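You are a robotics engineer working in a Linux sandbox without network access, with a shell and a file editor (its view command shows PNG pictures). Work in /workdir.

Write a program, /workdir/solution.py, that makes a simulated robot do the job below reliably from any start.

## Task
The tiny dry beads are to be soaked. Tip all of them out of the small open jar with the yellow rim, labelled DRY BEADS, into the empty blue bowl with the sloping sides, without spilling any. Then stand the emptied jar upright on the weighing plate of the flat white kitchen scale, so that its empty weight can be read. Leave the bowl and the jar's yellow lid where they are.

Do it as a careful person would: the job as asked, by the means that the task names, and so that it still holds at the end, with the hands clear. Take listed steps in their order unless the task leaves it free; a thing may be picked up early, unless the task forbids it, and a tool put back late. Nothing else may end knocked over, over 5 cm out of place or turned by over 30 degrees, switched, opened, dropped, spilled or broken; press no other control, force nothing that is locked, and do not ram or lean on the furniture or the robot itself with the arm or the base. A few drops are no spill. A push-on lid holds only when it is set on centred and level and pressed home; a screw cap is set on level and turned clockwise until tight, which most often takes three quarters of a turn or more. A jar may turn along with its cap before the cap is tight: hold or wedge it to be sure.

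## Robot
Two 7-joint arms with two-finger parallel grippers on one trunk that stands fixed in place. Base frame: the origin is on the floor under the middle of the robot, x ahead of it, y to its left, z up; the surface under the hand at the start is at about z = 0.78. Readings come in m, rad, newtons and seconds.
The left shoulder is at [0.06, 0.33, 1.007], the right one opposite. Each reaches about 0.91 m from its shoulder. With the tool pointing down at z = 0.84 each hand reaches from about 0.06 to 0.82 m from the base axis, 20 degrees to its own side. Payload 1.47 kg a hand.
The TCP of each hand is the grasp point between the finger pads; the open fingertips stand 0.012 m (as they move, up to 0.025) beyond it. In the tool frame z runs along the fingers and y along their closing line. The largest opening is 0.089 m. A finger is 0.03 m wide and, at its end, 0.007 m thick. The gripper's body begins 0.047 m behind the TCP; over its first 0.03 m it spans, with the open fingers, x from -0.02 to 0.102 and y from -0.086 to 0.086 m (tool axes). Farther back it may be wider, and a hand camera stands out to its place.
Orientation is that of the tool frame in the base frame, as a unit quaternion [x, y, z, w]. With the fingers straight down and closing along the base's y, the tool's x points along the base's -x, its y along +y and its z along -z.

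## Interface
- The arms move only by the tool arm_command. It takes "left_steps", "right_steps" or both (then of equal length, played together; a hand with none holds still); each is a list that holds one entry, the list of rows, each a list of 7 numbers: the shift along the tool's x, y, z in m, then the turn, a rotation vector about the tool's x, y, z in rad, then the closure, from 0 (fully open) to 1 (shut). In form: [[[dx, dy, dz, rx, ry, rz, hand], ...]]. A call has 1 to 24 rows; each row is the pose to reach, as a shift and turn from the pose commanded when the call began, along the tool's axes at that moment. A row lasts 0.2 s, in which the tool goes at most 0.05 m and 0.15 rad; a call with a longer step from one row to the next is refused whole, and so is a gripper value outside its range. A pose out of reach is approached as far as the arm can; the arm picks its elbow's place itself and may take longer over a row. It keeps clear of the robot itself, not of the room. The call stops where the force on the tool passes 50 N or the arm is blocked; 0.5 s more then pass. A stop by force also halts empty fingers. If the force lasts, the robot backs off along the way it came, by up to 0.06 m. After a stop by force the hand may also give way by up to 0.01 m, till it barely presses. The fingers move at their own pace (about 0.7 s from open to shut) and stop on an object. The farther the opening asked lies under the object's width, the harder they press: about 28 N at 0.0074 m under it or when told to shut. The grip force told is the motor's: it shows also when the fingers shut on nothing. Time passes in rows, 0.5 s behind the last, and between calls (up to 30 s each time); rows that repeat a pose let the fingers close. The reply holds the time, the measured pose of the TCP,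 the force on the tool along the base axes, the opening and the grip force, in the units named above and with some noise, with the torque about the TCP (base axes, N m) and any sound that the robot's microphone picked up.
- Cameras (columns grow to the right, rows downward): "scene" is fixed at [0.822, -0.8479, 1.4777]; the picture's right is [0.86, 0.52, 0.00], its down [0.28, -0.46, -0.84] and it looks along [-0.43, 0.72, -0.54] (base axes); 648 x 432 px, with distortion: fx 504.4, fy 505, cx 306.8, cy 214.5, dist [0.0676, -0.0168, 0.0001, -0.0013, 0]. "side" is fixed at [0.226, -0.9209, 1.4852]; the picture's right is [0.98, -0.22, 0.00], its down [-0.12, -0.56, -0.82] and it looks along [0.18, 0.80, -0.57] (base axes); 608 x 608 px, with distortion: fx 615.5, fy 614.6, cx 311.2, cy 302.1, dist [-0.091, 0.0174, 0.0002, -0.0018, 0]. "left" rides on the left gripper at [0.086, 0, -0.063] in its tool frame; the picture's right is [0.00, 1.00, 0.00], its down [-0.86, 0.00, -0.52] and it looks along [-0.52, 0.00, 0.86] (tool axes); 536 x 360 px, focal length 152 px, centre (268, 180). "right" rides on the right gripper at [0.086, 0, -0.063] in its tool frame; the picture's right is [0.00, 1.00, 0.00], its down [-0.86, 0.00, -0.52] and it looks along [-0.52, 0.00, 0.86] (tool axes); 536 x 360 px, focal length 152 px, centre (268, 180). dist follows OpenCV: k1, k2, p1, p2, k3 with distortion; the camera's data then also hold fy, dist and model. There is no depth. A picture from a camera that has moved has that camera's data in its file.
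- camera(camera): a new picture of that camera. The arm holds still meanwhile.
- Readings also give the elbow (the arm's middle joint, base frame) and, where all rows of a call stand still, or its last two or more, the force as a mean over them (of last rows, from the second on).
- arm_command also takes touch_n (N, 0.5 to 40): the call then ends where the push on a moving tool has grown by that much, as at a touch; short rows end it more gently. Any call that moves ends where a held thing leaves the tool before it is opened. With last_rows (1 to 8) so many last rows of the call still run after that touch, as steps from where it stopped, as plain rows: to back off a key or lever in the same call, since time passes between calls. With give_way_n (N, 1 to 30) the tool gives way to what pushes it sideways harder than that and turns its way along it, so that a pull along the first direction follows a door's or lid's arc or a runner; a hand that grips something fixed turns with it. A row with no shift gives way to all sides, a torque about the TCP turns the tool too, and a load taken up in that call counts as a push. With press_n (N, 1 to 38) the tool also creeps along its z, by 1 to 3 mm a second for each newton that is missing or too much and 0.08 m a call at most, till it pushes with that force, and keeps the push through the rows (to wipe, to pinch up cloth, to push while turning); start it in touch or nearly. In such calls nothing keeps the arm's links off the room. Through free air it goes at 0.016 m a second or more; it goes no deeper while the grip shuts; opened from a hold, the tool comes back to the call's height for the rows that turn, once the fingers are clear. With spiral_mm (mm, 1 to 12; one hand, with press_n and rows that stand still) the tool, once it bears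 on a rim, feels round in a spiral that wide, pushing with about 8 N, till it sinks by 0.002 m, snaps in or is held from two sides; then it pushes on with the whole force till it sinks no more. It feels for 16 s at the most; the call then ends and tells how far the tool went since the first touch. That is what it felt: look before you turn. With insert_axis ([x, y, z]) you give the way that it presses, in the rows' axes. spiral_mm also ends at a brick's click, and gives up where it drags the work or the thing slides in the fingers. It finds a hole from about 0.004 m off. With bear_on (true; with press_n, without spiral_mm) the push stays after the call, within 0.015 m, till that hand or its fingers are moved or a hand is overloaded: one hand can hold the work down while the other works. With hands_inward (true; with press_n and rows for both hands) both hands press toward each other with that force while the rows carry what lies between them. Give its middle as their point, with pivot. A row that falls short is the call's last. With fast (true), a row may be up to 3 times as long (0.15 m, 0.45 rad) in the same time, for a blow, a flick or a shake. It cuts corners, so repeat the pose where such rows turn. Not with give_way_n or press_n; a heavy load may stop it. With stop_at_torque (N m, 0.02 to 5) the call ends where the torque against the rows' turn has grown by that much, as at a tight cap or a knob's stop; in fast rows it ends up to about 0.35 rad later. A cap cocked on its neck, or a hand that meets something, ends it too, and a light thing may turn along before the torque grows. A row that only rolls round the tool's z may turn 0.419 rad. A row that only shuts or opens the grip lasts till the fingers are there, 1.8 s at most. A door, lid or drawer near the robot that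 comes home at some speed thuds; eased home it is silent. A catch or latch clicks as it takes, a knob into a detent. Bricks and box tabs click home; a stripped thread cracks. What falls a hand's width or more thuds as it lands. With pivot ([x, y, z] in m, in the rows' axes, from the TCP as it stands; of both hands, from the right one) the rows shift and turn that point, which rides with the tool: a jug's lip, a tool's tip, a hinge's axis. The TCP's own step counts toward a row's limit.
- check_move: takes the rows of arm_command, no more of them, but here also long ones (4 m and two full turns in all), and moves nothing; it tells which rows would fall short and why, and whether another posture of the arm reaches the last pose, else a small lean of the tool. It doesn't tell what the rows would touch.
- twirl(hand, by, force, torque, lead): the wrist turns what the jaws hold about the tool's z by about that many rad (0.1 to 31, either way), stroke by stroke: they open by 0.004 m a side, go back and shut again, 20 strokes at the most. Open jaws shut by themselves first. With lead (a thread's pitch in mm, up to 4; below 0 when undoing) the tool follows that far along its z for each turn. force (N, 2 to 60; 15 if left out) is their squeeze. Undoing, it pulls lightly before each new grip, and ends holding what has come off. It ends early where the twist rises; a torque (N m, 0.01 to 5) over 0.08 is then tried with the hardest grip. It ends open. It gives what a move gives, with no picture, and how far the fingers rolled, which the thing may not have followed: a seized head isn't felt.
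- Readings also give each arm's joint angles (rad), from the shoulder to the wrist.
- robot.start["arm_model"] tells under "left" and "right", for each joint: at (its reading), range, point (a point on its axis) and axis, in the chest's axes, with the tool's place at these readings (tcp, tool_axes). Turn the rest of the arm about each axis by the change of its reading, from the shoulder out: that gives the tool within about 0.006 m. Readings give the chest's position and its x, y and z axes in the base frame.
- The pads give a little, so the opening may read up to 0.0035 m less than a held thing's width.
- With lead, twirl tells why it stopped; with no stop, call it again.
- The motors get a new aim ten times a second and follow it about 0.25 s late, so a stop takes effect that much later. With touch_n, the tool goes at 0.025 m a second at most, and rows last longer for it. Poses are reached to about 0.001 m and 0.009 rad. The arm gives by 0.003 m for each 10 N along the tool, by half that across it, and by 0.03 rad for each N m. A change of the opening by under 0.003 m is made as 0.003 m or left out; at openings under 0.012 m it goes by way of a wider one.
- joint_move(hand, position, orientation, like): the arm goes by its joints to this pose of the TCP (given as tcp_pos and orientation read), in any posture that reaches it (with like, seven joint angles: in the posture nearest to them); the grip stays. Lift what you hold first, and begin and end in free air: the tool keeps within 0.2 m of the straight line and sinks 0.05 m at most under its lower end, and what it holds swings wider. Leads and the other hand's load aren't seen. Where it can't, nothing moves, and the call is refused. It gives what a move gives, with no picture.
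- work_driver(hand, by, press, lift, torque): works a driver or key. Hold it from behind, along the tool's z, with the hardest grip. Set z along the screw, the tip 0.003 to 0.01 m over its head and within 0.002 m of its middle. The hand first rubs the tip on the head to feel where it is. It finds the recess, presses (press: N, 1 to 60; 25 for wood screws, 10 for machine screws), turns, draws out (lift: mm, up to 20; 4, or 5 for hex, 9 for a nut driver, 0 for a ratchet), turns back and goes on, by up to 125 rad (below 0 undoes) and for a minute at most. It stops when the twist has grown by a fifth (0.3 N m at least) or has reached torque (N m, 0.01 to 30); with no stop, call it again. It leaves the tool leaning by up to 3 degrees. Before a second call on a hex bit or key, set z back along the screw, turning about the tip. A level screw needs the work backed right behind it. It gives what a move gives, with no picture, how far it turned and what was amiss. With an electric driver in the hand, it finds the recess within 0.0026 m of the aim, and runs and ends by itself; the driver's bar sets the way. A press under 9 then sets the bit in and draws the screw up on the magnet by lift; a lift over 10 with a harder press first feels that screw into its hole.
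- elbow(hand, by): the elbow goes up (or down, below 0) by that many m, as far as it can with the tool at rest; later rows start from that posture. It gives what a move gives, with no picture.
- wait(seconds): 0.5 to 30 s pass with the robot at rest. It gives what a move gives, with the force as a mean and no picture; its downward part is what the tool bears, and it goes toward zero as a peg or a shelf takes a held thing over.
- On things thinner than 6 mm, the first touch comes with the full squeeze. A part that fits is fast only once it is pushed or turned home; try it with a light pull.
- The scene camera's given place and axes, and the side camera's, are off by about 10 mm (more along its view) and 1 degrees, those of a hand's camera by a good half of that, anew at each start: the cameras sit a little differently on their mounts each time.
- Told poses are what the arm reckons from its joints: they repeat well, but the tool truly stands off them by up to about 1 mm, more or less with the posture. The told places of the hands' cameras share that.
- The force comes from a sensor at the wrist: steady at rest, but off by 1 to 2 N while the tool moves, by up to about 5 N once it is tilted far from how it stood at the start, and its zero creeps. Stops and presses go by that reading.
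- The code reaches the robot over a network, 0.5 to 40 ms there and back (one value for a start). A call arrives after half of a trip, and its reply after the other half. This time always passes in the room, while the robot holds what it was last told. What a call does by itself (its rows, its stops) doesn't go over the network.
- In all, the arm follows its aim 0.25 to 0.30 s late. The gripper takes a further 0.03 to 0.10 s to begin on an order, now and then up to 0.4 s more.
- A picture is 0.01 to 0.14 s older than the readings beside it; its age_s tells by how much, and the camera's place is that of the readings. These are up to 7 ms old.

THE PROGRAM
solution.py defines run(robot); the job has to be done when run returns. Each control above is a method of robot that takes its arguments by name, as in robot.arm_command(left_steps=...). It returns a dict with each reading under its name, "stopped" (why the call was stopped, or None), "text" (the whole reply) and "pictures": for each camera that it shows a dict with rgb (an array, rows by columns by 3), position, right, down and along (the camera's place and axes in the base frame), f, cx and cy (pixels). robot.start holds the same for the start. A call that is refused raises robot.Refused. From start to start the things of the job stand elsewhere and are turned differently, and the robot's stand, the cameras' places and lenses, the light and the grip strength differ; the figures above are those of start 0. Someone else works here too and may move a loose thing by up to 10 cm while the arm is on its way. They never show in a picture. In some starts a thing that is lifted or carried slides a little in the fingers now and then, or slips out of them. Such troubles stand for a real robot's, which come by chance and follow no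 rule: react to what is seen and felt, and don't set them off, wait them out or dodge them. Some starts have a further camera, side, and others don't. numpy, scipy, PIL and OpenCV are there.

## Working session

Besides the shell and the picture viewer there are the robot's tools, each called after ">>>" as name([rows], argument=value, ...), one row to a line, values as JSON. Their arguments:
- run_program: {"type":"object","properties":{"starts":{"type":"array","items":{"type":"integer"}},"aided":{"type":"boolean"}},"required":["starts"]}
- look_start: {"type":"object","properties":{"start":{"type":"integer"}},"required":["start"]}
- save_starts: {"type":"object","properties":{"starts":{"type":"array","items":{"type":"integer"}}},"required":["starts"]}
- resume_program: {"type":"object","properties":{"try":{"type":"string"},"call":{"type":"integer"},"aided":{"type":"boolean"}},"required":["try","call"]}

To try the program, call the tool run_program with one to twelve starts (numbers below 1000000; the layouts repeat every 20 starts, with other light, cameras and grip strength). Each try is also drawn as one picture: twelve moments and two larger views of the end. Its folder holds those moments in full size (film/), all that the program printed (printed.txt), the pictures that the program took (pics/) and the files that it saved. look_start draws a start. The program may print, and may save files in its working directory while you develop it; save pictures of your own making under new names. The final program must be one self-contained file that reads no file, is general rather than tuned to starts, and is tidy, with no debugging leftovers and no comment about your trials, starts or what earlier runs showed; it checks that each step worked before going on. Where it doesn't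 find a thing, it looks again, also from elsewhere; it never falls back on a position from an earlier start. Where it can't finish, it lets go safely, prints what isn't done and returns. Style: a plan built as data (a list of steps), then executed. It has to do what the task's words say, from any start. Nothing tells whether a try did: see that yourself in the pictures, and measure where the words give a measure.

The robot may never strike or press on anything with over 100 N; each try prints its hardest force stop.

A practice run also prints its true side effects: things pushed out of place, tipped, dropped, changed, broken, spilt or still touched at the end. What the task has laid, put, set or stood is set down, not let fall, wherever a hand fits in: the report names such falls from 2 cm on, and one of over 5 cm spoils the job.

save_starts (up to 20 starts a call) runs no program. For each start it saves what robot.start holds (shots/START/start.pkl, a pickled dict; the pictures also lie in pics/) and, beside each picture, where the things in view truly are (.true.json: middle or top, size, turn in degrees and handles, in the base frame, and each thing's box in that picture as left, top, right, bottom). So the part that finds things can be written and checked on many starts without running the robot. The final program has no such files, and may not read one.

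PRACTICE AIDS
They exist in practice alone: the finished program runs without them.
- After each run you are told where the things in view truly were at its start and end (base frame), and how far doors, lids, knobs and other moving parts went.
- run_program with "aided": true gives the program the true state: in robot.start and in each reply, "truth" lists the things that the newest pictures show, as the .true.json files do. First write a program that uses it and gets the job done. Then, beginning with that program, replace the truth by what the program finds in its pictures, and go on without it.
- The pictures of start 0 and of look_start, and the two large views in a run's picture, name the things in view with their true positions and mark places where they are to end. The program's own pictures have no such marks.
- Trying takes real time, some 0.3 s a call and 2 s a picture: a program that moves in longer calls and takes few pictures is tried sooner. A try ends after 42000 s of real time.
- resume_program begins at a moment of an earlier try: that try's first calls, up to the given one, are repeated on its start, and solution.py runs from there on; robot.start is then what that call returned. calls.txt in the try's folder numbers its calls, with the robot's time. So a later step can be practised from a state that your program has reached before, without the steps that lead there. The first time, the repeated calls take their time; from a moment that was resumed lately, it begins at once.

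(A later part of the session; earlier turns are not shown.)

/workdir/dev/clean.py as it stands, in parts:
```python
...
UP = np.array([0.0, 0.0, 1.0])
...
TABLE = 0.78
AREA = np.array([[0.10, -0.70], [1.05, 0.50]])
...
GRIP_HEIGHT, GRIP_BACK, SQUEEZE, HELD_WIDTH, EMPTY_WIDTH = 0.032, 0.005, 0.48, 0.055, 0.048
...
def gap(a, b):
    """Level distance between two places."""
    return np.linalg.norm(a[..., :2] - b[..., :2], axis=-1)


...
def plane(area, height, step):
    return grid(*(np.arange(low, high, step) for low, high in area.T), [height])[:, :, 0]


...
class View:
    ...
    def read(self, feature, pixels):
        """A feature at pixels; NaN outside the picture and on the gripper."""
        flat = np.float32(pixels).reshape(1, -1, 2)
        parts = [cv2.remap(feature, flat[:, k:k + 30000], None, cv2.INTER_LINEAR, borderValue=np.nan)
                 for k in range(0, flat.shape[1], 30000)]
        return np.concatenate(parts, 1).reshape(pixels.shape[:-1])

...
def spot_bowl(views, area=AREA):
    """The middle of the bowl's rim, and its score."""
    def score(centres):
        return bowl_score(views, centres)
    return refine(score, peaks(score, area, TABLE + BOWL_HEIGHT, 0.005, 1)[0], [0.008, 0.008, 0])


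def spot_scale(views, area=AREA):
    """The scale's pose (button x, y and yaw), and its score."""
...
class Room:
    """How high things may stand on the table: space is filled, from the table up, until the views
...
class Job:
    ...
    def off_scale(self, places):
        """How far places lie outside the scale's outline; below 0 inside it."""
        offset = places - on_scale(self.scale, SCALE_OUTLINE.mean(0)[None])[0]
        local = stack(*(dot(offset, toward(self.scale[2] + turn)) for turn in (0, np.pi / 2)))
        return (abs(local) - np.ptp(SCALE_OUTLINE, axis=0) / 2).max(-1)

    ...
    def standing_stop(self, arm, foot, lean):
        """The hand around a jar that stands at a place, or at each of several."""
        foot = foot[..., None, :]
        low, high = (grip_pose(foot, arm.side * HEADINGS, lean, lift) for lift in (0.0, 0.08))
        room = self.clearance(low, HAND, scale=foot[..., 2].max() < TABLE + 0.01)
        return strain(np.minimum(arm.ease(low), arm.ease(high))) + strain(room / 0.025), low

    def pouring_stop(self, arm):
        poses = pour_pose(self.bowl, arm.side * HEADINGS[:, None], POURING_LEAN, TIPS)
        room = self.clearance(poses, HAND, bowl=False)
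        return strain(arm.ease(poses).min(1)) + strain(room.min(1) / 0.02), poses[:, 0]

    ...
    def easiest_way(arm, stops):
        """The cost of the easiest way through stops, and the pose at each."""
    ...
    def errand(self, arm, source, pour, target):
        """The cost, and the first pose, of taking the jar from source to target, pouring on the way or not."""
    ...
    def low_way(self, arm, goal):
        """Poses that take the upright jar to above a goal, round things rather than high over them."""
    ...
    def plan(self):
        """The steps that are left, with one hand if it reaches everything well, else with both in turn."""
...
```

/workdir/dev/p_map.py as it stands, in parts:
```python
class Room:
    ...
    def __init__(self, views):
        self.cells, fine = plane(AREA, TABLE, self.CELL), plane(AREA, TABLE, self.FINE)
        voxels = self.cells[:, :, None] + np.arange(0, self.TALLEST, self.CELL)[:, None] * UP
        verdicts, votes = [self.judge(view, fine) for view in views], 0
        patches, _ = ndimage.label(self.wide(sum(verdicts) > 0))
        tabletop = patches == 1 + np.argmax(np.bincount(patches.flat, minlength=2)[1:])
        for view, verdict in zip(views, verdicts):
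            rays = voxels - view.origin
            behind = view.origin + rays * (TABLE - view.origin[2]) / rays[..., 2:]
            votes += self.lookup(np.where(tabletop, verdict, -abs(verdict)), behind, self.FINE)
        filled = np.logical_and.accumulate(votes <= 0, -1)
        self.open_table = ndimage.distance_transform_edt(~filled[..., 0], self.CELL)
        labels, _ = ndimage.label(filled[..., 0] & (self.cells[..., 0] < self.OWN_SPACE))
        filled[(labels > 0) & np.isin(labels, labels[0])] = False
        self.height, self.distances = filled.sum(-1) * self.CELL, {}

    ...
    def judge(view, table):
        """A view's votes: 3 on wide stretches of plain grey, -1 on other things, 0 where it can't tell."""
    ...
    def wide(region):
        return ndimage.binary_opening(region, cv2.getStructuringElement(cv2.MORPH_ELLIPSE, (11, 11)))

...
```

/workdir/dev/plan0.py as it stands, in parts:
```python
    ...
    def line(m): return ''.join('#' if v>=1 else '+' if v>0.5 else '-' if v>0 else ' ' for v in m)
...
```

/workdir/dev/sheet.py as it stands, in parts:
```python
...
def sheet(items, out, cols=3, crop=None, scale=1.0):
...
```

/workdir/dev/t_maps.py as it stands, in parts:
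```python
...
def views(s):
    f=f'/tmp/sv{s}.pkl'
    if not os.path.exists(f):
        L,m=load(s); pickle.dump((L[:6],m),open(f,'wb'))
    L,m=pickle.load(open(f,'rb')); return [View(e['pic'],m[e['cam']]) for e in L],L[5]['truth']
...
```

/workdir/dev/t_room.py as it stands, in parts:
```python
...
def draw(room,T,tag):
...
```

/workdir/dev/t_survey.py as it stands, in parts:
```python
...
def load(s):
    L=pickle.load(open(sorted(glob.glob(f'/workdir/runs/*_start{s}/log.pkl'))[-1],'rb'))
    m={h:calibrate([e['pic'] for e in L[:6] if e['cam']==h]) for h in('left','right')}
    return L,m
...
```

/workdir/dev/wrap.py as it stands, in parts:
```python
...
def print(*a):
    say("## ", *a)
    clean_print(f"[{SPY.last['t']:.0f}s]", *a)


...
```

```bash
cd /workdir && cat dev/wrap.py dev/build.sh dev/digest.py dev/t_maps.py dev/t_room.py dev/t_survey.py dev/ends.py; ls
```

```text
# ================= development wrapper: logs only, never feeds the program =================
import pickle, sys, time, traceback
np.set_printoptions(precision=3, suppress=True, linewidth=200)
TRACE = []


def say(*parts):
    TRACE.append(" ".join(str(p) for p in parts))


def callers():
    names = [f.name for f in traceback.extract_stack()[:-2]]
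    known = set(dir(Job)) | {"fly", "rise", "park"}
    return "/".join(n for n in names if n in known and not n.startswith("_"))


class Spy:
    def __init__(self, robot):
        self.r, self.Refused, self.log, self.T, self.count = robot, robot.Refused, [], {}, 0
        self.start = {k: v for k, v in robot.start.items() if k != "truth"}
        self.last, self.rel = self.start, None
        self.seen(robot.start)

    def seen(self, r):
        for t in r.get("truth", []):
            o = self.T.get(t["name"])
            if o and "centre" in t and np.linalg.norm(np.subtract(o["centre"], t["centre"])) > 0.004:
                held = any(abs(x[h + "_gripper_width"] - 0.055) < 0.005 for h in ("left", "right") for x in (self.last, r) if h + "_gripper_width" in x)
                if t["name"] != "dry beads jar" or not held:
                    say("!! MOVED", t["name"], o["centre"], t["centre"], "tilt", t.get("tilt"))
            self.T[t["name"]] = t

    def __getattr__(self, name):
        def call(**kw):
            self.count += 1
            where = callers()
            try:
                r = getattr(self.r, name)(**kw)
            except self.Refused as e:
                say("!! REFUSED", name, where, e)
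                raise
            self.seen(r)
            if name == "camera":
                self.log.append(dict(tag=where, call=self.count, cam=kw["camera"], pic=r["pictures"][kw["camera"]], truth=dict(self.T),
                                     last={k: v for k, v in self.last.items() if k not in ("pictures", "truth")}))
                say(f"{self.count:3d}        PIC {len(self.log) - 1} {kw['camera']} {where}")
            elif name == "check_move":
                say(f"{self.count:3d}        check {where}:", r["text"].replace("\n", " | ")[:300])
            else:
                self.last = r
                h = kw.get("hand") or ("left" if "left_steps" in kw else "right" if "right_steps" in kw else self.h)
                self.h = h
                arm = Arm(self, h, 1 if h == "left" else -1); arm.reading = r
                p = arm.pose(); j = self.T.get("dry beads jar"); note = ""
                if j and abs(r[h + "_gripper_width"] - 0.055) < 0.005:
                    note = f"rel {1000 * arm.orientation().T @ (np.array(j['centre']) - p[:3])} tilt {j['tilt']}"
                extra = [l for l in r["text"].split("\n") if not l.startswith(("t:", "left_", "right_", "chest", "left joints", "right joints", "stopped"))]
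                say(f"{self.count:3d} {r['t']:6.1f} {h[0]} {name if name != 'arm_command' else ''} {where}: {p[:3]} hd {np.degrees(p[3]):.0f} ln {np.degrees(p[4]):.0f} w {r[h + '_gripper_width']} ease {float(arm.ease(p)):.2f}",
                    note, "STOP " + r["stopped"] if r["stopped"] else "", *extra)
            return {k: v for k, v in r.items() if k != "truth"}
        return call


def watched(function, show):
    def inner(*a, **k):
        out = function(*a, **k)
        say("            ", function.__name__, show(out))
        return out
    inner.__name__ = function.__name__
    return inner


def error(name, place):
    t = SPY.T.get(name)
    return "" if not t else f"err {1000 * (place[:2] - np.array(t.get('centre', t.get('top')))[:2])}"


spot_bowl = watched(spot_bowl, lambda o: f"{o[0]} {o[1]:.2f} {error('soaking bowl', o[0])}")
spot_scale = watched(spot_scale, lambda o: f"{o[0]} {o[1]:.2f} {error('kitchen scale pan', on_scale(o[0], PLATE[None])[0])}")
bead_share = watched(bead_share, lambda o: f"{o:.3f}")
spot_jars = watched(spot_jars, lambda o: (f"{o[0][0]} " + error("dry beads jar", o[0][0]) if o else "") + " scores " + " ".join(f"{f[1]:.2f}" for f in o[:4]))
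Job.plan = watched(Job.plan, lambda o: [(s.what[:12], s.arguments[0].name[0] if s.arguments else "") for s in o])
clean_run, clean_print = run, print


def print(*a):
    say("## ", *a)
    clean_print(f"[{SPY.last['t']:.0f}s]", *a)


def run(robot):
    global SPY
    SPY = Spy(robot)
    try:
        clean_run(SPY)
    except Exception:
        say(traceback.format_exc())
        clean_print(traceback.format_exc()[-600:])
    open("trace.txt", "w").write("\n".join(TRACE) + "\n")
    pickle.dump(SPY.log, open("log.pkl", "wb"))
#!/bin/bash
cd /workdir; cat dev/p_see.py dev/p_map.py dev/p_arm.py dev/p_job.py > dev/clean.py
if [ "$1" = dev ]; then cat dev/clean.py dev/wrap.py $2 > solution.py; elif [ "$1" = final ]; then cp dev/clean.py solution.py; fi
"""digest.py RUNPREFIX : one line of figures per try, from the dev trace"""
import sys,glob,re,numpy as np
for d in sorted(sum((glob.glob(f'/workdir/runs/{p}_start*') for p in sys.argv[1:]),[])):
    try: T=open(d+'/trace.txt').read().split('\n')
    except OSError: continue
    where=''; sc={}; ease=9; slide=0; first=None; notes=[]; held=None
    for l in T:
        m=re.search(r'PIC \d+ \w+ (\S+)',l)
        if m: where=m[1]; continue
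        m=re.match(r'\s+spot_jar.*?scores ([\d.-]+)',l)
        key='end' if 'check' in where else 'near' if 'take_stock' in where else where.split('/')[-1]
        if m: sc.setdefault('jar:'+key,[]).append(float(m[1]))
        m=re.match(r'\s+spot_(bowl|scale) \[.*?\] ([\d.-]+) (?:err \[(.*?)\])?',l)
        if m: sc.setdefault(m[1]+':'+key,[]).append(float(m[2]))
        m=re.match(r'\s+bead_share ([\d.]+)',l)
        if m: sc.setdefault('beads',[]).append(float(m[1]))
        m=re.match(r'\s*(\d+)\s+([\d.]+) (\w) (.*?): \[(.*?)\].*ease ([\d.-]+)(?: rel \[(.*?)\] tilt (\d+))?',l)
        if m:
            ease=min(ease,float(m[6]))
            if m[7]:
                r=np.array(m[7].split(),float)
                if first is None: first=r; held=float(m[2])
                slide=max(slide,np.linalg.norm(r-first))
            else: first=None
            if 'left the tool' in l: notes.append(f"SLIP#{m[1]} {float(m[2])-held:.0f}s z{float(m[5].split()[2]):.3f} {m[4].strip()}")
            elif 'STOP' in l and 'set_down:' not in l: notes.append(f"STOP#{m[1]} {m[4].strip()}")
            elif ('out of reach' in l or 'would meet' in l) and 'elbow' not in m[4]: notes.append(f"SHORT#{m[1]} {m[4].strip()}")
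        if l.startswith('!!'): notes.append(re.sub(r'\s+',' ',l)[3:110])
        if 'check pour' in l and 'every row' not in l: notes.append('CHECK')
        if ' plan [' in l: notes.append('plan '+''.join(re.findall(r"'(?:pick|tip).*?', '(\w)'",l)))
    f=lambda k:f"{min(sc[k]):.2f}" if k in sc else '-'
    print(d.split('/')[-1],f"jar {f('jar:survey')}/{f('jar:near')}/{f('jar:close_in')}/{f('jar:set_down')}/{f('jar:end')} bowl {f('bowl:survey')}/{f('bowl:aim')} scale {f('scale:survey')}/{f('scale:weigh')} beads {sc.get('beads')} ease {ease:.2f} slide {slide:.0f} |",'; '.join(notes))
import sys,os; sys.path.insert(0,'/workdir/dev')
from t_room import *
def views(s):
    f=f'/tmp/sv{s}.pkl'
    if not os.path.exists(f):
        L,m=load(s); pickle.dump((L[:6],m),open(f,'wb'))
    L,m=pickle.load(open(f,'rb')); return [View(e['pic'],m[e['cam']]) for e in L],L[5]['truth']
if __name__=='__main__':
    items=[]; out=[]
    for s in range(int(sys.argv[1]),int(sys.argv[2])):
        V,T=views(s); r=Room(V); c=r.cells; pan=np.array(T['kitchen scale pan']['top'])
        cab=(c[...,1]>pan[1]+0.165)&(c[...,1]<pan[1]+0.3)&(c[...,0]>0.6)&(c[...,0]<0.92)
        wb=gap(c,pan+[-0.078,-0.33,0])<0.05; jug=gap(c,pan+[0.15,-0.16,0])<0.035
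        out.append(f"{s}: {np.mean(r.height[cab]<0.075):.2f} {np.mean(r.height[wb]<0.035):.2f} {np.mean(r.height[jug]<0.08):.2f} {np.mean(r.height[c[...,0]<0.9]>0):.2f}")
        items.append(('',draw(r,T,str(s))))
    print('cab/whitebowl/jug holes, filled share'); [print(' | '.join(out[k:k+5])) for k in range(0,len(out),5)]
    sheet(items,'/workdir/view/s.png',6,None,0.72)
import sys; sys.path.insert(0,'/workdir/dev')
from t_survey import *
from PIL import Image, ImageDraw
def draw(room,T,tag):
    h=room.height; rgb=cv2.applyColorMap(np.uint8(h/0.13*255),cv2.COLORMAP_VIRIDIS)[...,::-1].copy(); rgb[h==0]=235
    im=Image.fromarray(rgb[::-1,::-1]).resize((h.shape[1]*3,h.shape[0]*3),Image.NEAREST); d=ImageDraw.Draw(im)
    P=lambda x,y:((AREA[1,1]-0.005-y)*300,(AREA[1,0]-0.005-x)*300)
    pan=np.array(T['kitchen scale pan']['top'])
    for (x,y),r in((pan[:2]+[-0.078,-0.33],0.062),(pan[:2]+[0.15,-0.16],0.045)):
        u,v=P(x,y); d.ellipse([u-r*300,v-r*300,u+r*300,v+r*300],outline=(255,0,0))
    d.line([P(0.52,pan[1]+0.15),P(1.05,pan[1]+0.15)],fill=(255,0,0)); d.text((3,3),tag,fill=(255,0,255))
    return np.array(im)
if __name__=='__main__':
    items=[]
    for s in sys.argv[1:]:
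        L,m=load(s); V=[View(e['pic'],m[e['cam']]) for e in L[:6]]
        items.append(('',draw(Room(V),L[5]['truth'],s)))
    if len(sys.argv)==2:
        items+=[(k,np.array(Image.fromarray(L[k]['pic']['rgb']).resize((424,285)))) for k in (3,4,5)]
    sheet(items,'/workdir/view/s.png',4)
import pickle,sys,glob,numpy as np
sys.path.insert(0,'/workdir/dev')
from clean import *
from sheet import sheet
np.set_printoptions(precision=2,suppress=True,linewidth=200)
def load(s):
    L=pickle.load(open(sorted(glob.glob(f'/workdir/runs/*_start{s}/log.pkl'))[-1],'rb'))
    m={h:calibrate([e['pic'] for e in L[:6] if e['cam']==h]) for h in('left','right')}
    return L,m
if __name__=='__main__':
    items=[]
    for s in sys.argv[1:]:
        L,m=load(s); V=[View(e['pic'],m[e['cam']]) for e in L[:6]]; J=np.array(L[5]['truth']['dry beads jar']['centre'])-[0,0,0.026]
        out=[]
        for v,e in zip(V,L):
            f,sc=refine(lambda p:ring_score([v],p+RING_HEIGHT*UP),J,[0.005,0.005,0]); out.append(sc)
            u=v.project(J+0.03*UP)[0].astype(int); pad=np.pad(e['pic']['rgb'],((400,400),(400,400),(0,0)))
            u=np.clip(u,-300,800); items.append((f"{s} {sc:.2f}",np.ascontiguousarray(pad[min(u[1],700)+365:min(u[1],700)+435,u[0]+365:u[0]+435])))
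        print(s,J,np.array(out))
    sheet(items,'/workdir/view/s.png',6,None,3)
"""ends.py RUNPREFIX... : the last two hand pictures of each try (jar on the scale, bowl), from pics/"""
import sys,glob,json,numpy as np
from PIL import Image, ImageDraw
tiles=[]
for d in sorted(sum((glob.glob(f'/workdir/runs/{p}_start*') for p in sys.argv[1:]),[])):
    f=sorted(glob.glob(d+'/pics/*.png'))[-2:]
    a=Image.open(f[0]).crop((158,40,378,240)); b=Image.open(f[1]).crop((198,40,338,240))
    t=Image.new('RGB',(360,200)); t.paste(a,(0,0)); t.paste(b,(220,0)); ImageDraw.Draw(t).text((3,3),d.split('start')[1],fill=(255,0,255)); tiles.append(t)
cols=4; M=Image.new('RGB',(cols*364,-(-len(tiles)//cols)*204))
for k,t in enumerate(tiles): M.paste(t,(k%cols*364,k//cols*204))
M.save('/workdir/view/ends.png')
dev
pics
runs
shots
solution.py
start0
view
```

View /workdir/start0/pics/000_side.png

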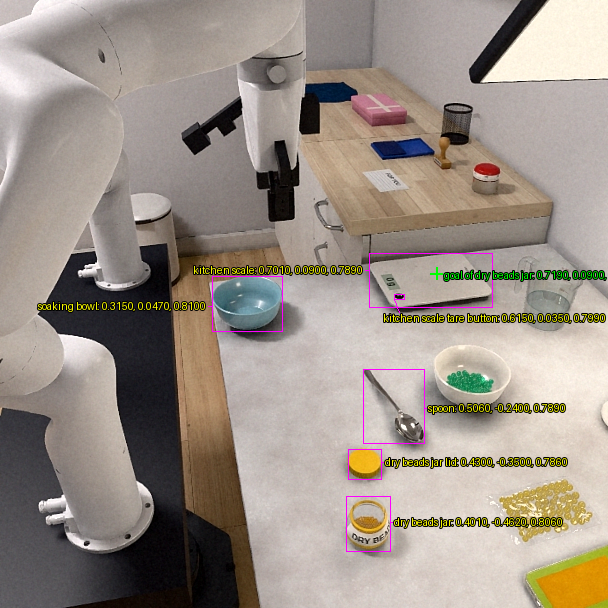

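```bash
cd /workdir && dev/build.sh && cat dev/old_map_1.py | head -40 && cat > dev/t_plan2.py <<'EOF'
import sys,os,time; sys.path.insert(0,'/workdir/dev')
from t_maps import *
import clean
class R: pass
def job_for(s):
    V,T=views(s); L,m=pickle.load(open(f'/tmp/sv{s}.pkl','rb'))
    r=R(); r.start=L[5]['last']; j=Job(r)
    j.bowl=spot_bowl(V)[0]; j.scale=spot_scale(V)[0]; j.room=Room(V)
    j.jar=np.array(T['dry beads jar']['centre'])*[1,1,0]+TABLE*UP
    j.room.height[(gap(j.room.cells, j.bowl) < 0.1) | (j.off_scale(j.room.cells) < 0.03)] = 0
    j.room.height[gap(j.room.cells, j.jar) < 0.05] = 0
    return j,T
if __name__=='__main__':
  items=[]
  for s in range(int(sys.argv[1]),int(sys.argv[2])):
    j,T=job_for(s); steps=j.plan(); line=f"{s} jar {j.jar[:2]} "; src=j.jar; im=Image.fromarray(draw(j.room,T,str(s))); d=ImageDraw.Draw(im)
    P=lambda x,y:((AREA[1,1]-0.005-y)*300,(AREA[1,0]-0.005-x)*300)
    for st in steps:
        if st.what.startswith('pick'):
            arm,pour,target=st.arguments; cost,p0=j.errand(arm,src,pour,target); lean=p0[4]
            stops=[j.standing_stop(arm,src,lean)]+([j.pouring_stop(arm)] if pour else [])+[j.standing_stop(arm,target,lean)]
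            c,poses=j.easiest_way(arm,stops); line+=f"| {arm.name[0]} cost {cost:.2f} hd {[int(np.degrees(p[3])) for p in poses]} lifts"
            for a,b in zip(poses,poses[1:]):
                arm.pose=lambda a=a:a; w=j.low_way(arm,b); line+=f" {w[0,2]-TABLE-GRIP_HEIGHT:.3f}/{(w[:,2].max()-TABLE-GRIP_HEIGHT):.3f}"; del arm.pose
                d.line([P(*q[:2]) for q in w],fill=(255,0,0) if arm.side<0 else (0,160,0),width=2)
            src=target
    print(line); items.append(('',np.array(im)))
  sheet(items,'/workdir/view/s.png',6,None,0.72)
EOF
python3 dev/t_plan2.py 121 151
```

```text
class Room:
    """How high things may stand on the table: space is filled, from the table up, until the views
    show bare table behind it. Beside the table only the robot's own space counts as free."""

    CELL, FINE = 0.01, 0.004
    TALLEST, OWN_SPACE = 0.13, 0.45

    def __init__(self, views):
        self.cells, fine = plane(AREA, TABLE, self.CELL), plane(AREA, TABLE, self.FINE)
        voxels = self.cells[:, :, None] + np.arange(0, self.TALLEST, self.CELL)[:, None] * UP
        votes = 0
        for view in views:
            rays = voxels - view.origin
            behind = view.origin + rays * (TABLE - view.origin[2]) / rays[..., 2:]
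            votes += self.lookup(self.judge(view, fine), behind, self.FINE)
        filled = np.logical_and.accumulate(votes <= 0, -1)
        self.open_table = ndimage.distance_transform_edt(~filled[..., 0], self.CELL)
        labels, _ = ndimage.label(filled[..., 0] & (self.cells[..., 0] < self.OWN_SPACE))
        filled[(labels > 0) & np.isin(labels, labels[0])] = False
        self.height, self.distances = filled.sum(-1) * self.CELL, {}

    @staticmethod
    def lookup(image, points, step):
        index = np.rint((points[..., :2] - AREA[0]) / step).astype(int)
        return image[tuple(np.clip(index[..., k], 0, image.shape[k] - 1) for k in (0, 1))]

    @staticmethod
    def judge(view, table):
        """A view's votes: 3 on wide stretches of plain grey, -1 on other things, 0 where it can't tell."""
        light, *colours = (view.at(cv2.GaussianBlur(feature, (0, 0), 1.0), table)
                           for feature in (view.light, view.yellow, view.blue, view.green))
        bend = np.abs(light - cv2.GaussianBlur(light, (0, 0), 1.5))
        shown = np.isfinite(bend) & (gap(table, view.origin) < 1.8 * (view.origin[2] - TABLE))
        shown &= ~ndimage.binary_dilation(light < np.nanpercentile(view.light, 75) - 1.0, iterations=3)
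        grey = shown & (np.max(colours, 0) < 0.13)
        plain = grey & (bend < np.clip(7 * np.median(bend[grey]) if grey.any() else 0, 0.008, 0.025))
        disc = cv2.getStructuringElement(cv2.MORPH_ELLIPSE, (11, 11))
        return 4 * ndimage.binary_opening(plain, disc) - shown
121 jar [ 0.3  -0.16] | l cost 4.13 hd [187, 187, 322] lifts 0.025/0.095 0.095/0.095
122 jar [ 0.31 -0.27] | l cost 0.02 hd [247, 247, 292] lifts 0.025/0.095 0.095/0.095
123 jar [ 0.24 -0.08] | l cost 0.35 hd [239, 270, 52] lifts 0.025/0.095 0.105/0.125
124 jar [0.28 0.01] | r cost 0.36 hd [-37, -37, 7] lifts 0.025/0.095 0.095/0.095
125 jar [ 0.48 -0.33] | l cost 0.22 hd [-22, 22, 29] lifts 0.035/0.095 0.095/0.095
126 jar [ 0.47 -0.23] | l cost 0.65 hd [262, 270, 315] lifts 0.025/0.095 0.118/0.125
127 jar [ 0.39 -0.23] | r cost 8.63 hd [-45, -45, 7] lifts 0.025/0.125 0.125/0.125
128 jar [0.32 0.  ] | l cost 0.59 hd [217, 270, 315] lifts 0.032/0.095 0.118/0.125
129 jar [ 0.34 -0.24] | l cost 0.24 hd [-29, 29, 29] lifts 0.025/0.095 0.095/0.095
130 jar [ 0.32 -0.17] | r cost 0.26 hd [-52, -52, -7] lifts 0.025/0.095 0.095/0.095
131 jar [0.63 0.01] | l cost 0.44 hd [270, 247, 315] lifts 0.025/0.095 0.095/0.095
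132 jar [ 0.33 -0.35] | l cost 0.14 hd [232, 232, 307] lifts 0.025/0.125 0.095/0.095
133 jar [ 0.39 -0.17] | r cost 0.25 hd [-97, -180, -285] lifts 0.025/0.095 0.095/0.095
134 jar [ 0.31 -0.15] | r cost 0.40 hd [-172, -172, -292] lifts 0.025/0.095 0.095/0.095
135 jar [ 0.23 -0.28] | r cost 0.01 hd [-217, -225, -239] lifts 0.025/0.095 0.095/0.095| l cost 0.03 hd [90, 37] lifts 0.025/0.045
136 jar [ 0.58 -0.39] | r cost 6.41 hd [-97, -217, -300] lifts 0.125/0.135 0.102/0.125
137 jar [ 0.67 -0.4 ] | r cost 8.47 hd [-59, -59] lifts 0.155/0.155| l cost 0.35 hd [7, 45, 7] lifts 0.025/0.095 0.095/0.095
138 jar [ 0.39 -0.41] | l cost 1.49 hd [277, 210, 292] lifts 0.025/0.095 0.095/0.115
139 jar [ 0.4  -0.43] | l cost 10.54 hd [270, 239, 315] lifts 0.025/0.125 0.125/0.155
140 jar [ 0.4  -0.46] | r cost 0.10 hd [-142, -14, -7] lifts 0.028/0.095 0.095/0.095
141 jar [ 0.3  -0.16] | l cost 4.45 hd [187, 187, 322] lifts 0.025/0.095 0.095/0.095
142 jar [ 0.31 -0.27] | l cost 0.07 hd [202, 232, 292] lifts 0.025/0.095 0.095/0.095
143 jar [ 0.24 -0.08] | l cost 0.35 hd [239, 270, 52] lifts 0.025/0.095 0.105/0.125
144 jar [0.28 0.01] | r cost 0.34 hd [-37, -37, 7] lifts 0.025/0.095 0.095/0.095
145 jar [ 0.48 -0.33] | l cost 0.33 hd [-22, 22, 29] lifts 0.025/0.095 0.095/0.095
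146 jar [ 0.47 -0.23] | l cost 0.63 hd [262, 270, 315] lifts 0.025/0.095 0.118/0.125
147 jar [ 0.39 -0.23] | l cost 9.56 hd [255, 195, 315] lifts 0.025/0.125 0.125/0.155
148 jar [0.32 0.  ] | l cost 0.65 hd [217, 270, 315] lifts 0.032/0.095 0.118/0.125
149 jar [ 0.34 -0.24] | l cost 0.24 hd [-29, 29, 29] lifts 0.025/0.095 0.095/0.095
150 jar [ 0.32 -0.17] | r cost 0.37 hd [-52, -52, 0] lifts 0.025/0.095 0.095/0.095
```

View /workdir/view/s.png

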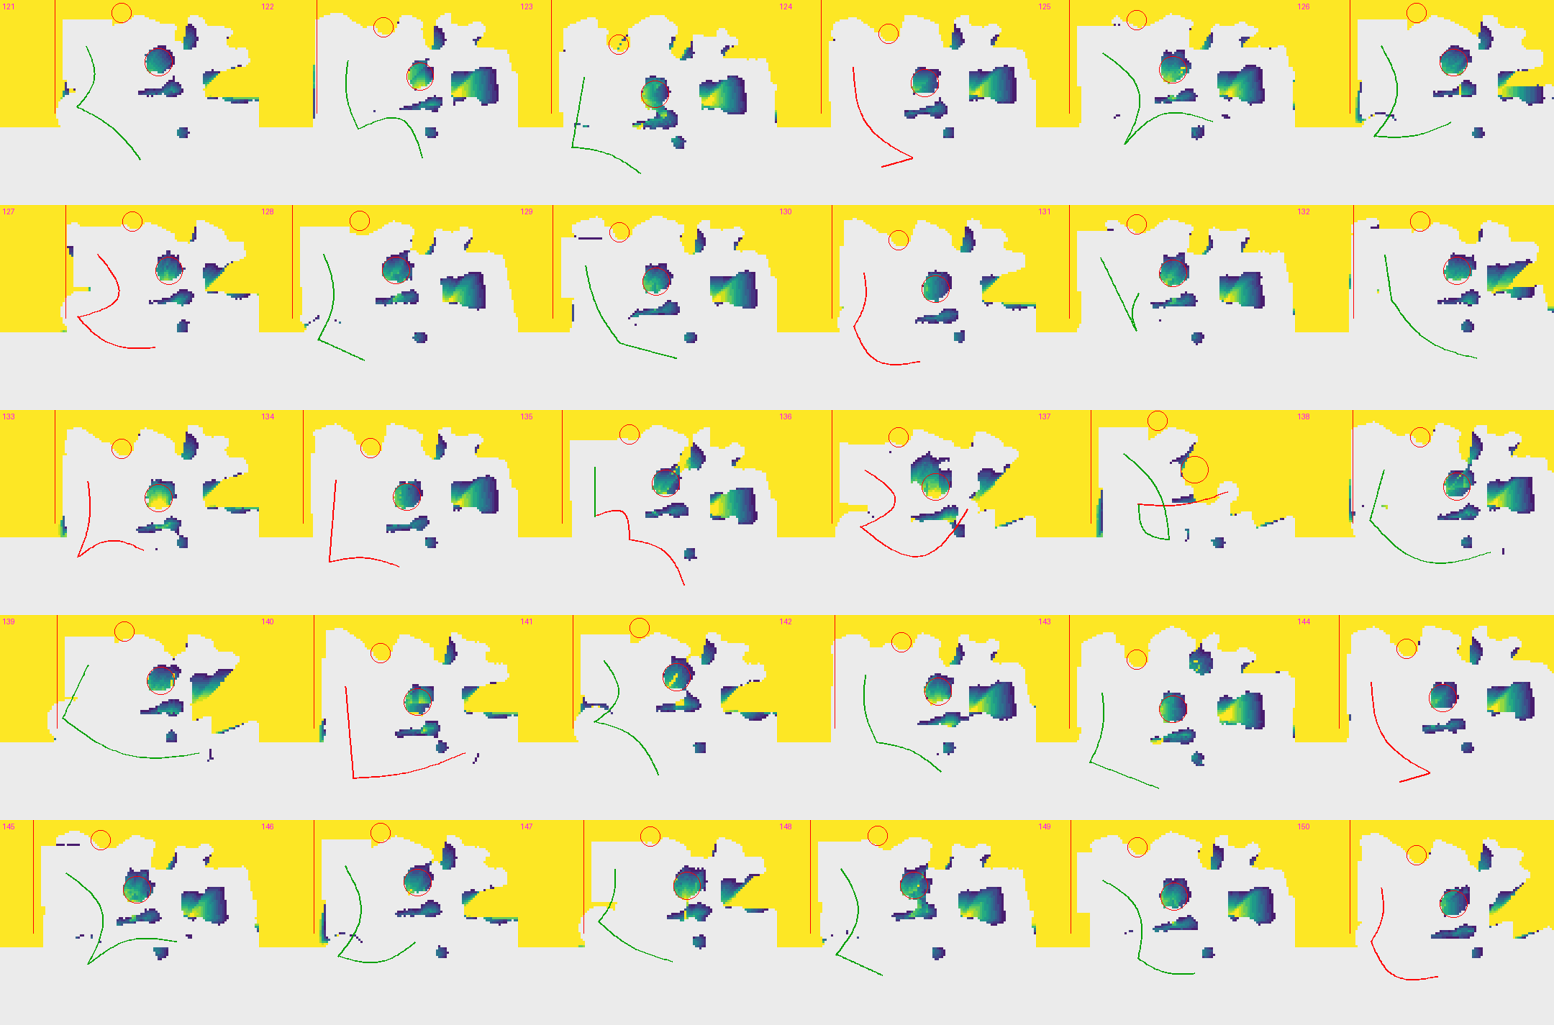

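```bash
cd /workdir && cat > dev/t_patch.py <<'EOF'
import sys; sys.path.insert(0,'/workdir/dev')
from t_maps import *
items=[]
for s in sys.argv[1:]:
    V,T=views(int(s)); fine=plane(AREA,TABLE,Room.FINE); vs=[Room.judge(v,fine) for v in V]
    tot=sum(vs); patches,n=ndimage.label(Room.wide(tot>0)); big=1+np.argmax(np.bincount(patches.flat,minlength=2)[1:])
    img=np.zeros(tot.shape+(3,),np.uint8); img[tot<0]=(90,0,0); img[tot>0]=(120,120,0); img[patches>0]=(80,160,255); img[patches==big]=230
    im=Image.fromarray(img[::-1,::-1]); d=ImageDraw.Draw(im); pan=T['kitchen scale pan']['top']; P=lambda x,y:((AREA[1,1]-y)*250,(AREA[1,0]-x)*250)
    d.line([P(0.52,pan[1]+0.15),P(1.05,pan[1]+0.15)],fill=(0,255,0))
    for k in ('soaking bowl','dry beads jar'):
        u,v=P(*T[k]['centre'][:2]); d.ellipse([u-3,v-3,u+3,v+3],fill=(255,0,255))
    items.append((s,np.array(im)))
sheet(items,'/workdir/view/s.png',4,None,1.3)
EOF
python3 dev/t_patch.py 121 141 127 147 136 137 139 150 129 145 123 132
```

```text
(no output)
```

View /workdir/view/s.png

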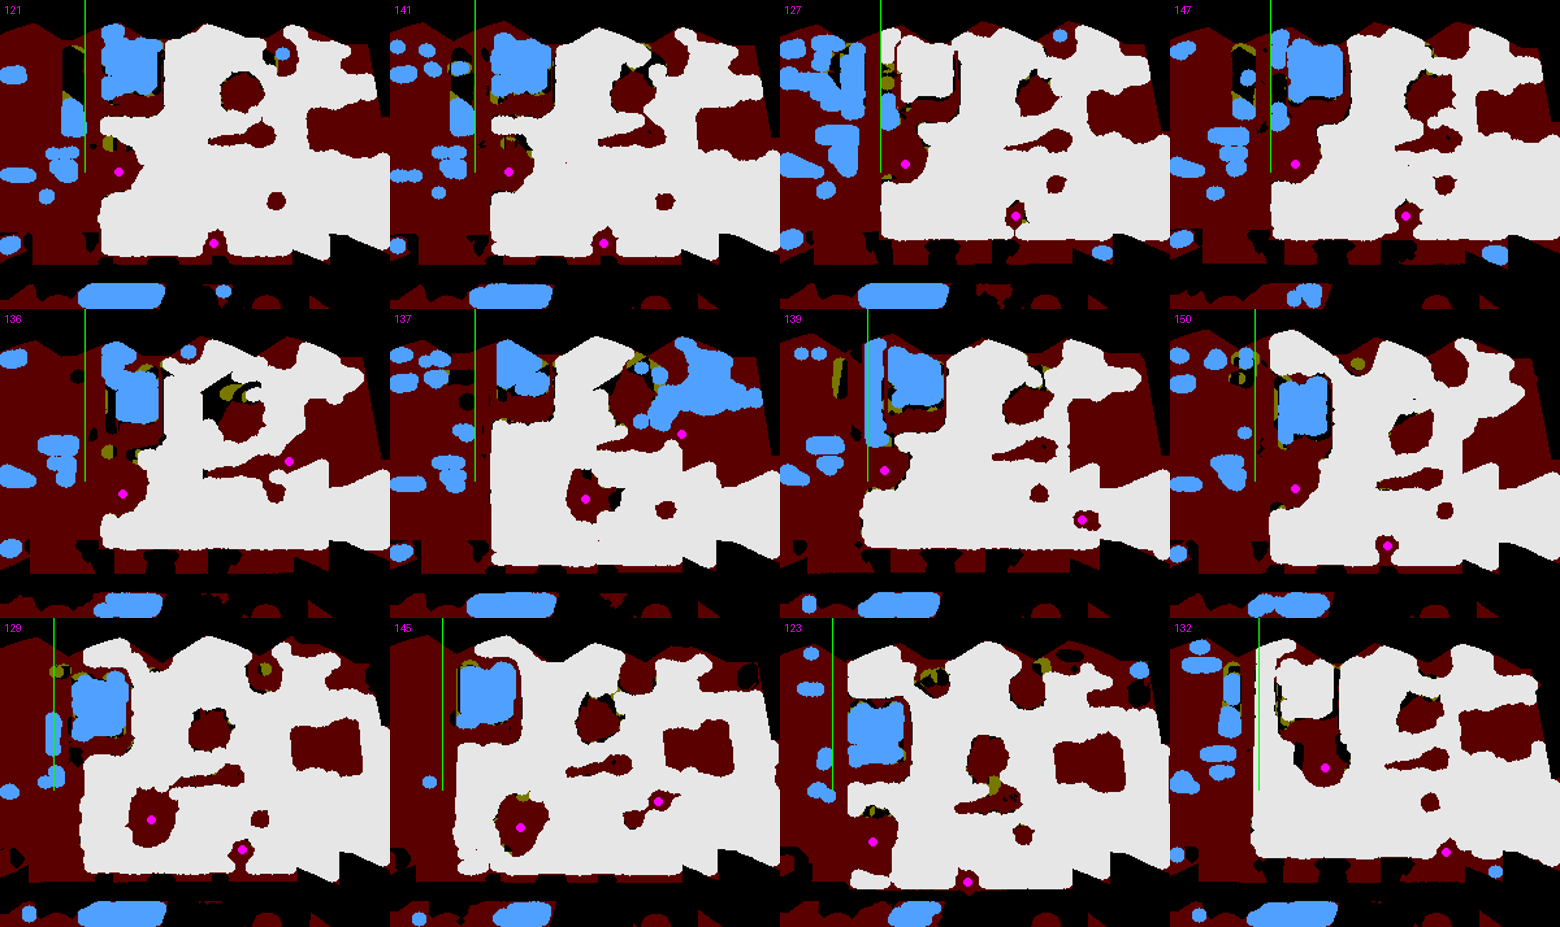

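```bash
cd /workdir && python3 - <<'EOF'
s=open('dev/p_map.py').read()
old=s[s.index("        patches, _ = ndimage.label(self.wide(sum"):s.index("        for view, verdict in zip")]
new="""        patches, _ = ndimage.label(self.wide(sum(verdicts) > 0))
        largest = patches == 1 + np.argmax(np.bincount(patches.flat, minlength=2)[1:])
        tabletop = np.outer(largest.any(1), largest.any(0))
"""
s=s.replace(old,new)
s=s.replace('''    """How high things may stand on the table: space is filled, from the table up, until the views
    show bare table behind it. Beside the table only the robot's own space counts as free."""''',
'''    """How high things may stand: space is filled, from the table up, until the views show bare table
    behind it. The tabletop is the rectangle round the largest bare patch; beside it only the robot's
    own space counts as free."""''')
open('dev/p_map.py','w').write(s)
EOF
dev/build.sh && python3 dev/t_maps.py 121 151 && python3 dev/t_plan2.py 121 151
```

```text
cab/whitebowl/jug holes, filled share
121: 0.00 0.17 0.00 0.26 | 122: 0.00 0.08 0.05 0.25 | 123: 0.00 0.07 0.95 0.24 | 124: 0.00 0.12 0.05 0.23 | 125: 0.00 0.00 0.08 0.23
126: 0.00 0.13 0.00 0.26 | 127: 0.00 0.14 0.05 0.27 | 128: 0.00 0.18 0.00 0.22 | 129: 0.00 0.08 0.08 0.24 | 130: 0.00 0.14 0.88 0.27
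131: 0.00 0.07 0.03 0.24 | 132: 0.02 0.13 0.00 0.25 | 133: 0.00 0.00 0.67 0.26 | 134: 0.00 0.08 0.51 0.23 | 135: 0.00 0.15 0.12 0.26
136: 0.00 0.05 0.59 0.32 | 137: 0.00 0.07 0.00 0.31 | 138: 0.00 0.03 0.90 0.25 | 139: 0.00 0.12 0.00 0.29 | 140: 0.00 0.05 0.59 0.26
141: 0.00 0.11 0.00 0.28 | 142: 0.00 0.04 0.56 0.26 | 143: 0.00 0.12 0.88 0.22 | 144: 0.00 0.24 0.88 0.22 | 145: 0.00 0.11 0.08 0.23
146: 0.00 0.20 0.00 0.27 | 147: 0.00 0.04 0.05 0.28 | 148: 0.00 0.17 0.00 0.22 | 149: 0.00 0.09 0.05 0.24 | 150: 0.00 0.19 0.54 0.31
121 jar [ 0.3  -0.16] | r cost 2.03 hd [-45, -45, -22] lifts 0.025/0.095 0.095/0.095| l cost 0.03 hd [37, 14] lifts 0.025/0.045
122 jar [ 0.31 -0.27] | l cost 0.02 hd [247, 247, 292] lifts 0.025/0.095 0.095/0.095
123 jar [ 0.24 -0.08] | l cost 0.35 hd [239, 270, 52] lifts 0.025/0.095 0.105/0.125
124 jar [0.28 0.01] | r cost 0.36 hd [-37, -37, 7] lifts 0.025/0.095 0.095/0.095
125 jar [ 0.48 -0.33] | l cost 0.20 hd [-22, 22, 29] lifts 0.035/0.095 0.095/0.095
126 jar [ 0.47 -0.23] | r cost 0.11 hd [-127, -195, -247] lifts 0.025/0.095 0.095/0.095| l cost 0.03 hd [45, 14] lifts 0.025/0.045
127 jar [ 0.39 -0.23] | l cost 1.04 hd [225, 202, 307] lifts 0.025/0.095 0.095/0.105
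128 jar [0.32 0.  ] | l cost 0.59 hd [217, 270, 315] lifts 0.032/0.095 0.118/0.125
129 jar [ 0.34 -0.24] | l cost 0.24 hd [-29, 29, 29] lifts 0.025/0.095 0.095/0.095
130 jar [ 0.32 -0.17] | r cost 0.26 hd [-52, -52, -7] lifts 0.025/0.095 0.095/0.095
131 jar [0.63 0.01] | l cost 0.44 hd [270, 247, 315] lifts 0.025/0.095 0.095/0.095
132 jar [ 0.33 -0.35] | l cost 0.04 hd [239, 239, 307] lifts 0.025/0.095 0.095/0.095
133 jar [ 0.39 -0.17] | r cost 0.23 hd [-127, -180, -285] lifts 0.025/0.095 0.095/0.095
134 jar [ 0.31 -0.15] | r cost 0.40 hd [-172, -172, -292] lifts 0.025/0.095 0.095/0.095
135 jar [ 0.23 -0.28] | r cost 0.01 hd [-217, -225, -239] lifts 0.025/0.095 0.095/0.095| l cost 0.03 hd [90, 37] lifts 0.025/0.045
136 jar [ 0.58 -0.39] | r cost 1.51 hd [-97, -59] lifts 0.115/0.115| l cost 2.98 hd [59, 195, 315] lifts 0.025/0.125 0.115/0.115
137 jar [ 0.67 -0.4 ] | r cost 2.31 hd [-90, -59] lifts 0.105/0.125| l cost 0.35 hd [7, 45, 7] lifts 0.025/0.095 0.095/0.095
138 jar [ 0.39 -0.41] | r cost 0.61 hd [-75, -45, 0] lifts 0.025/0.095 0.095/0.095
139 jar [ 0.4  -0.43] | l cost 3.99 hd [270, 202, 307] lifts 0.025/0.115 0.115/0.115
140 jar [ 0.4  -0.46] | r cost 0.10 hd [-142, -14, -7] lifts 0.028/0.095 0.095/0.095
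141 jar [ 0.3  -0.16] | r cost 1.73 hd [-45, -45, -29] lifts 0.025/0.095 0.095/0.095| l cost 0.03 hd [14, 14] lifts 0.025/0.045
142 jar [ 0.31 -0.27] | l cost 0.07 hd [202, 225, 285] lifts 0.025/0.095 0.095/0.095
143 jar [ 0.24 -0.08] | l cost 0.35 hd [239, 270, 52] lifts 0.025/0.095 0.105/0.125
144 jar [0.28 0.01] | r cost 0.34 hd [-37, -37, 7] lifts 0.025/0.095 0.095/0.095
145 jar [ 0.48 -0.33] | l cost 0.32 hd [-22, 22, 29] lifts 0.025/0.095 0.095/0.095
146 jar [ 0.47 -0.23] | l cost 0.63 hd [262, 270, 315] lifts 0.025/0.095 0.118/0.125
147 jar [ 0.39 -0.23] | l cost 0.81 hd [210, 210, 315] lifts 0.025/0.095 0.118/0.125
148 jar [0.32 0.  ] | l cost 0.65 hd [217, 270, 315] lifts 0.032/0.095 0.118/0.125
149 jar [ 0.34 -0.24] | l cost 0.24 hd [-29, 29, 29] lifts 0.025/0.095 0.095/0.095
150 jar [ 0.32 -0.17] | r cost 0.37 hd [-52, -52, 0] lifts 0.025/0.095 0.095/0.105
```

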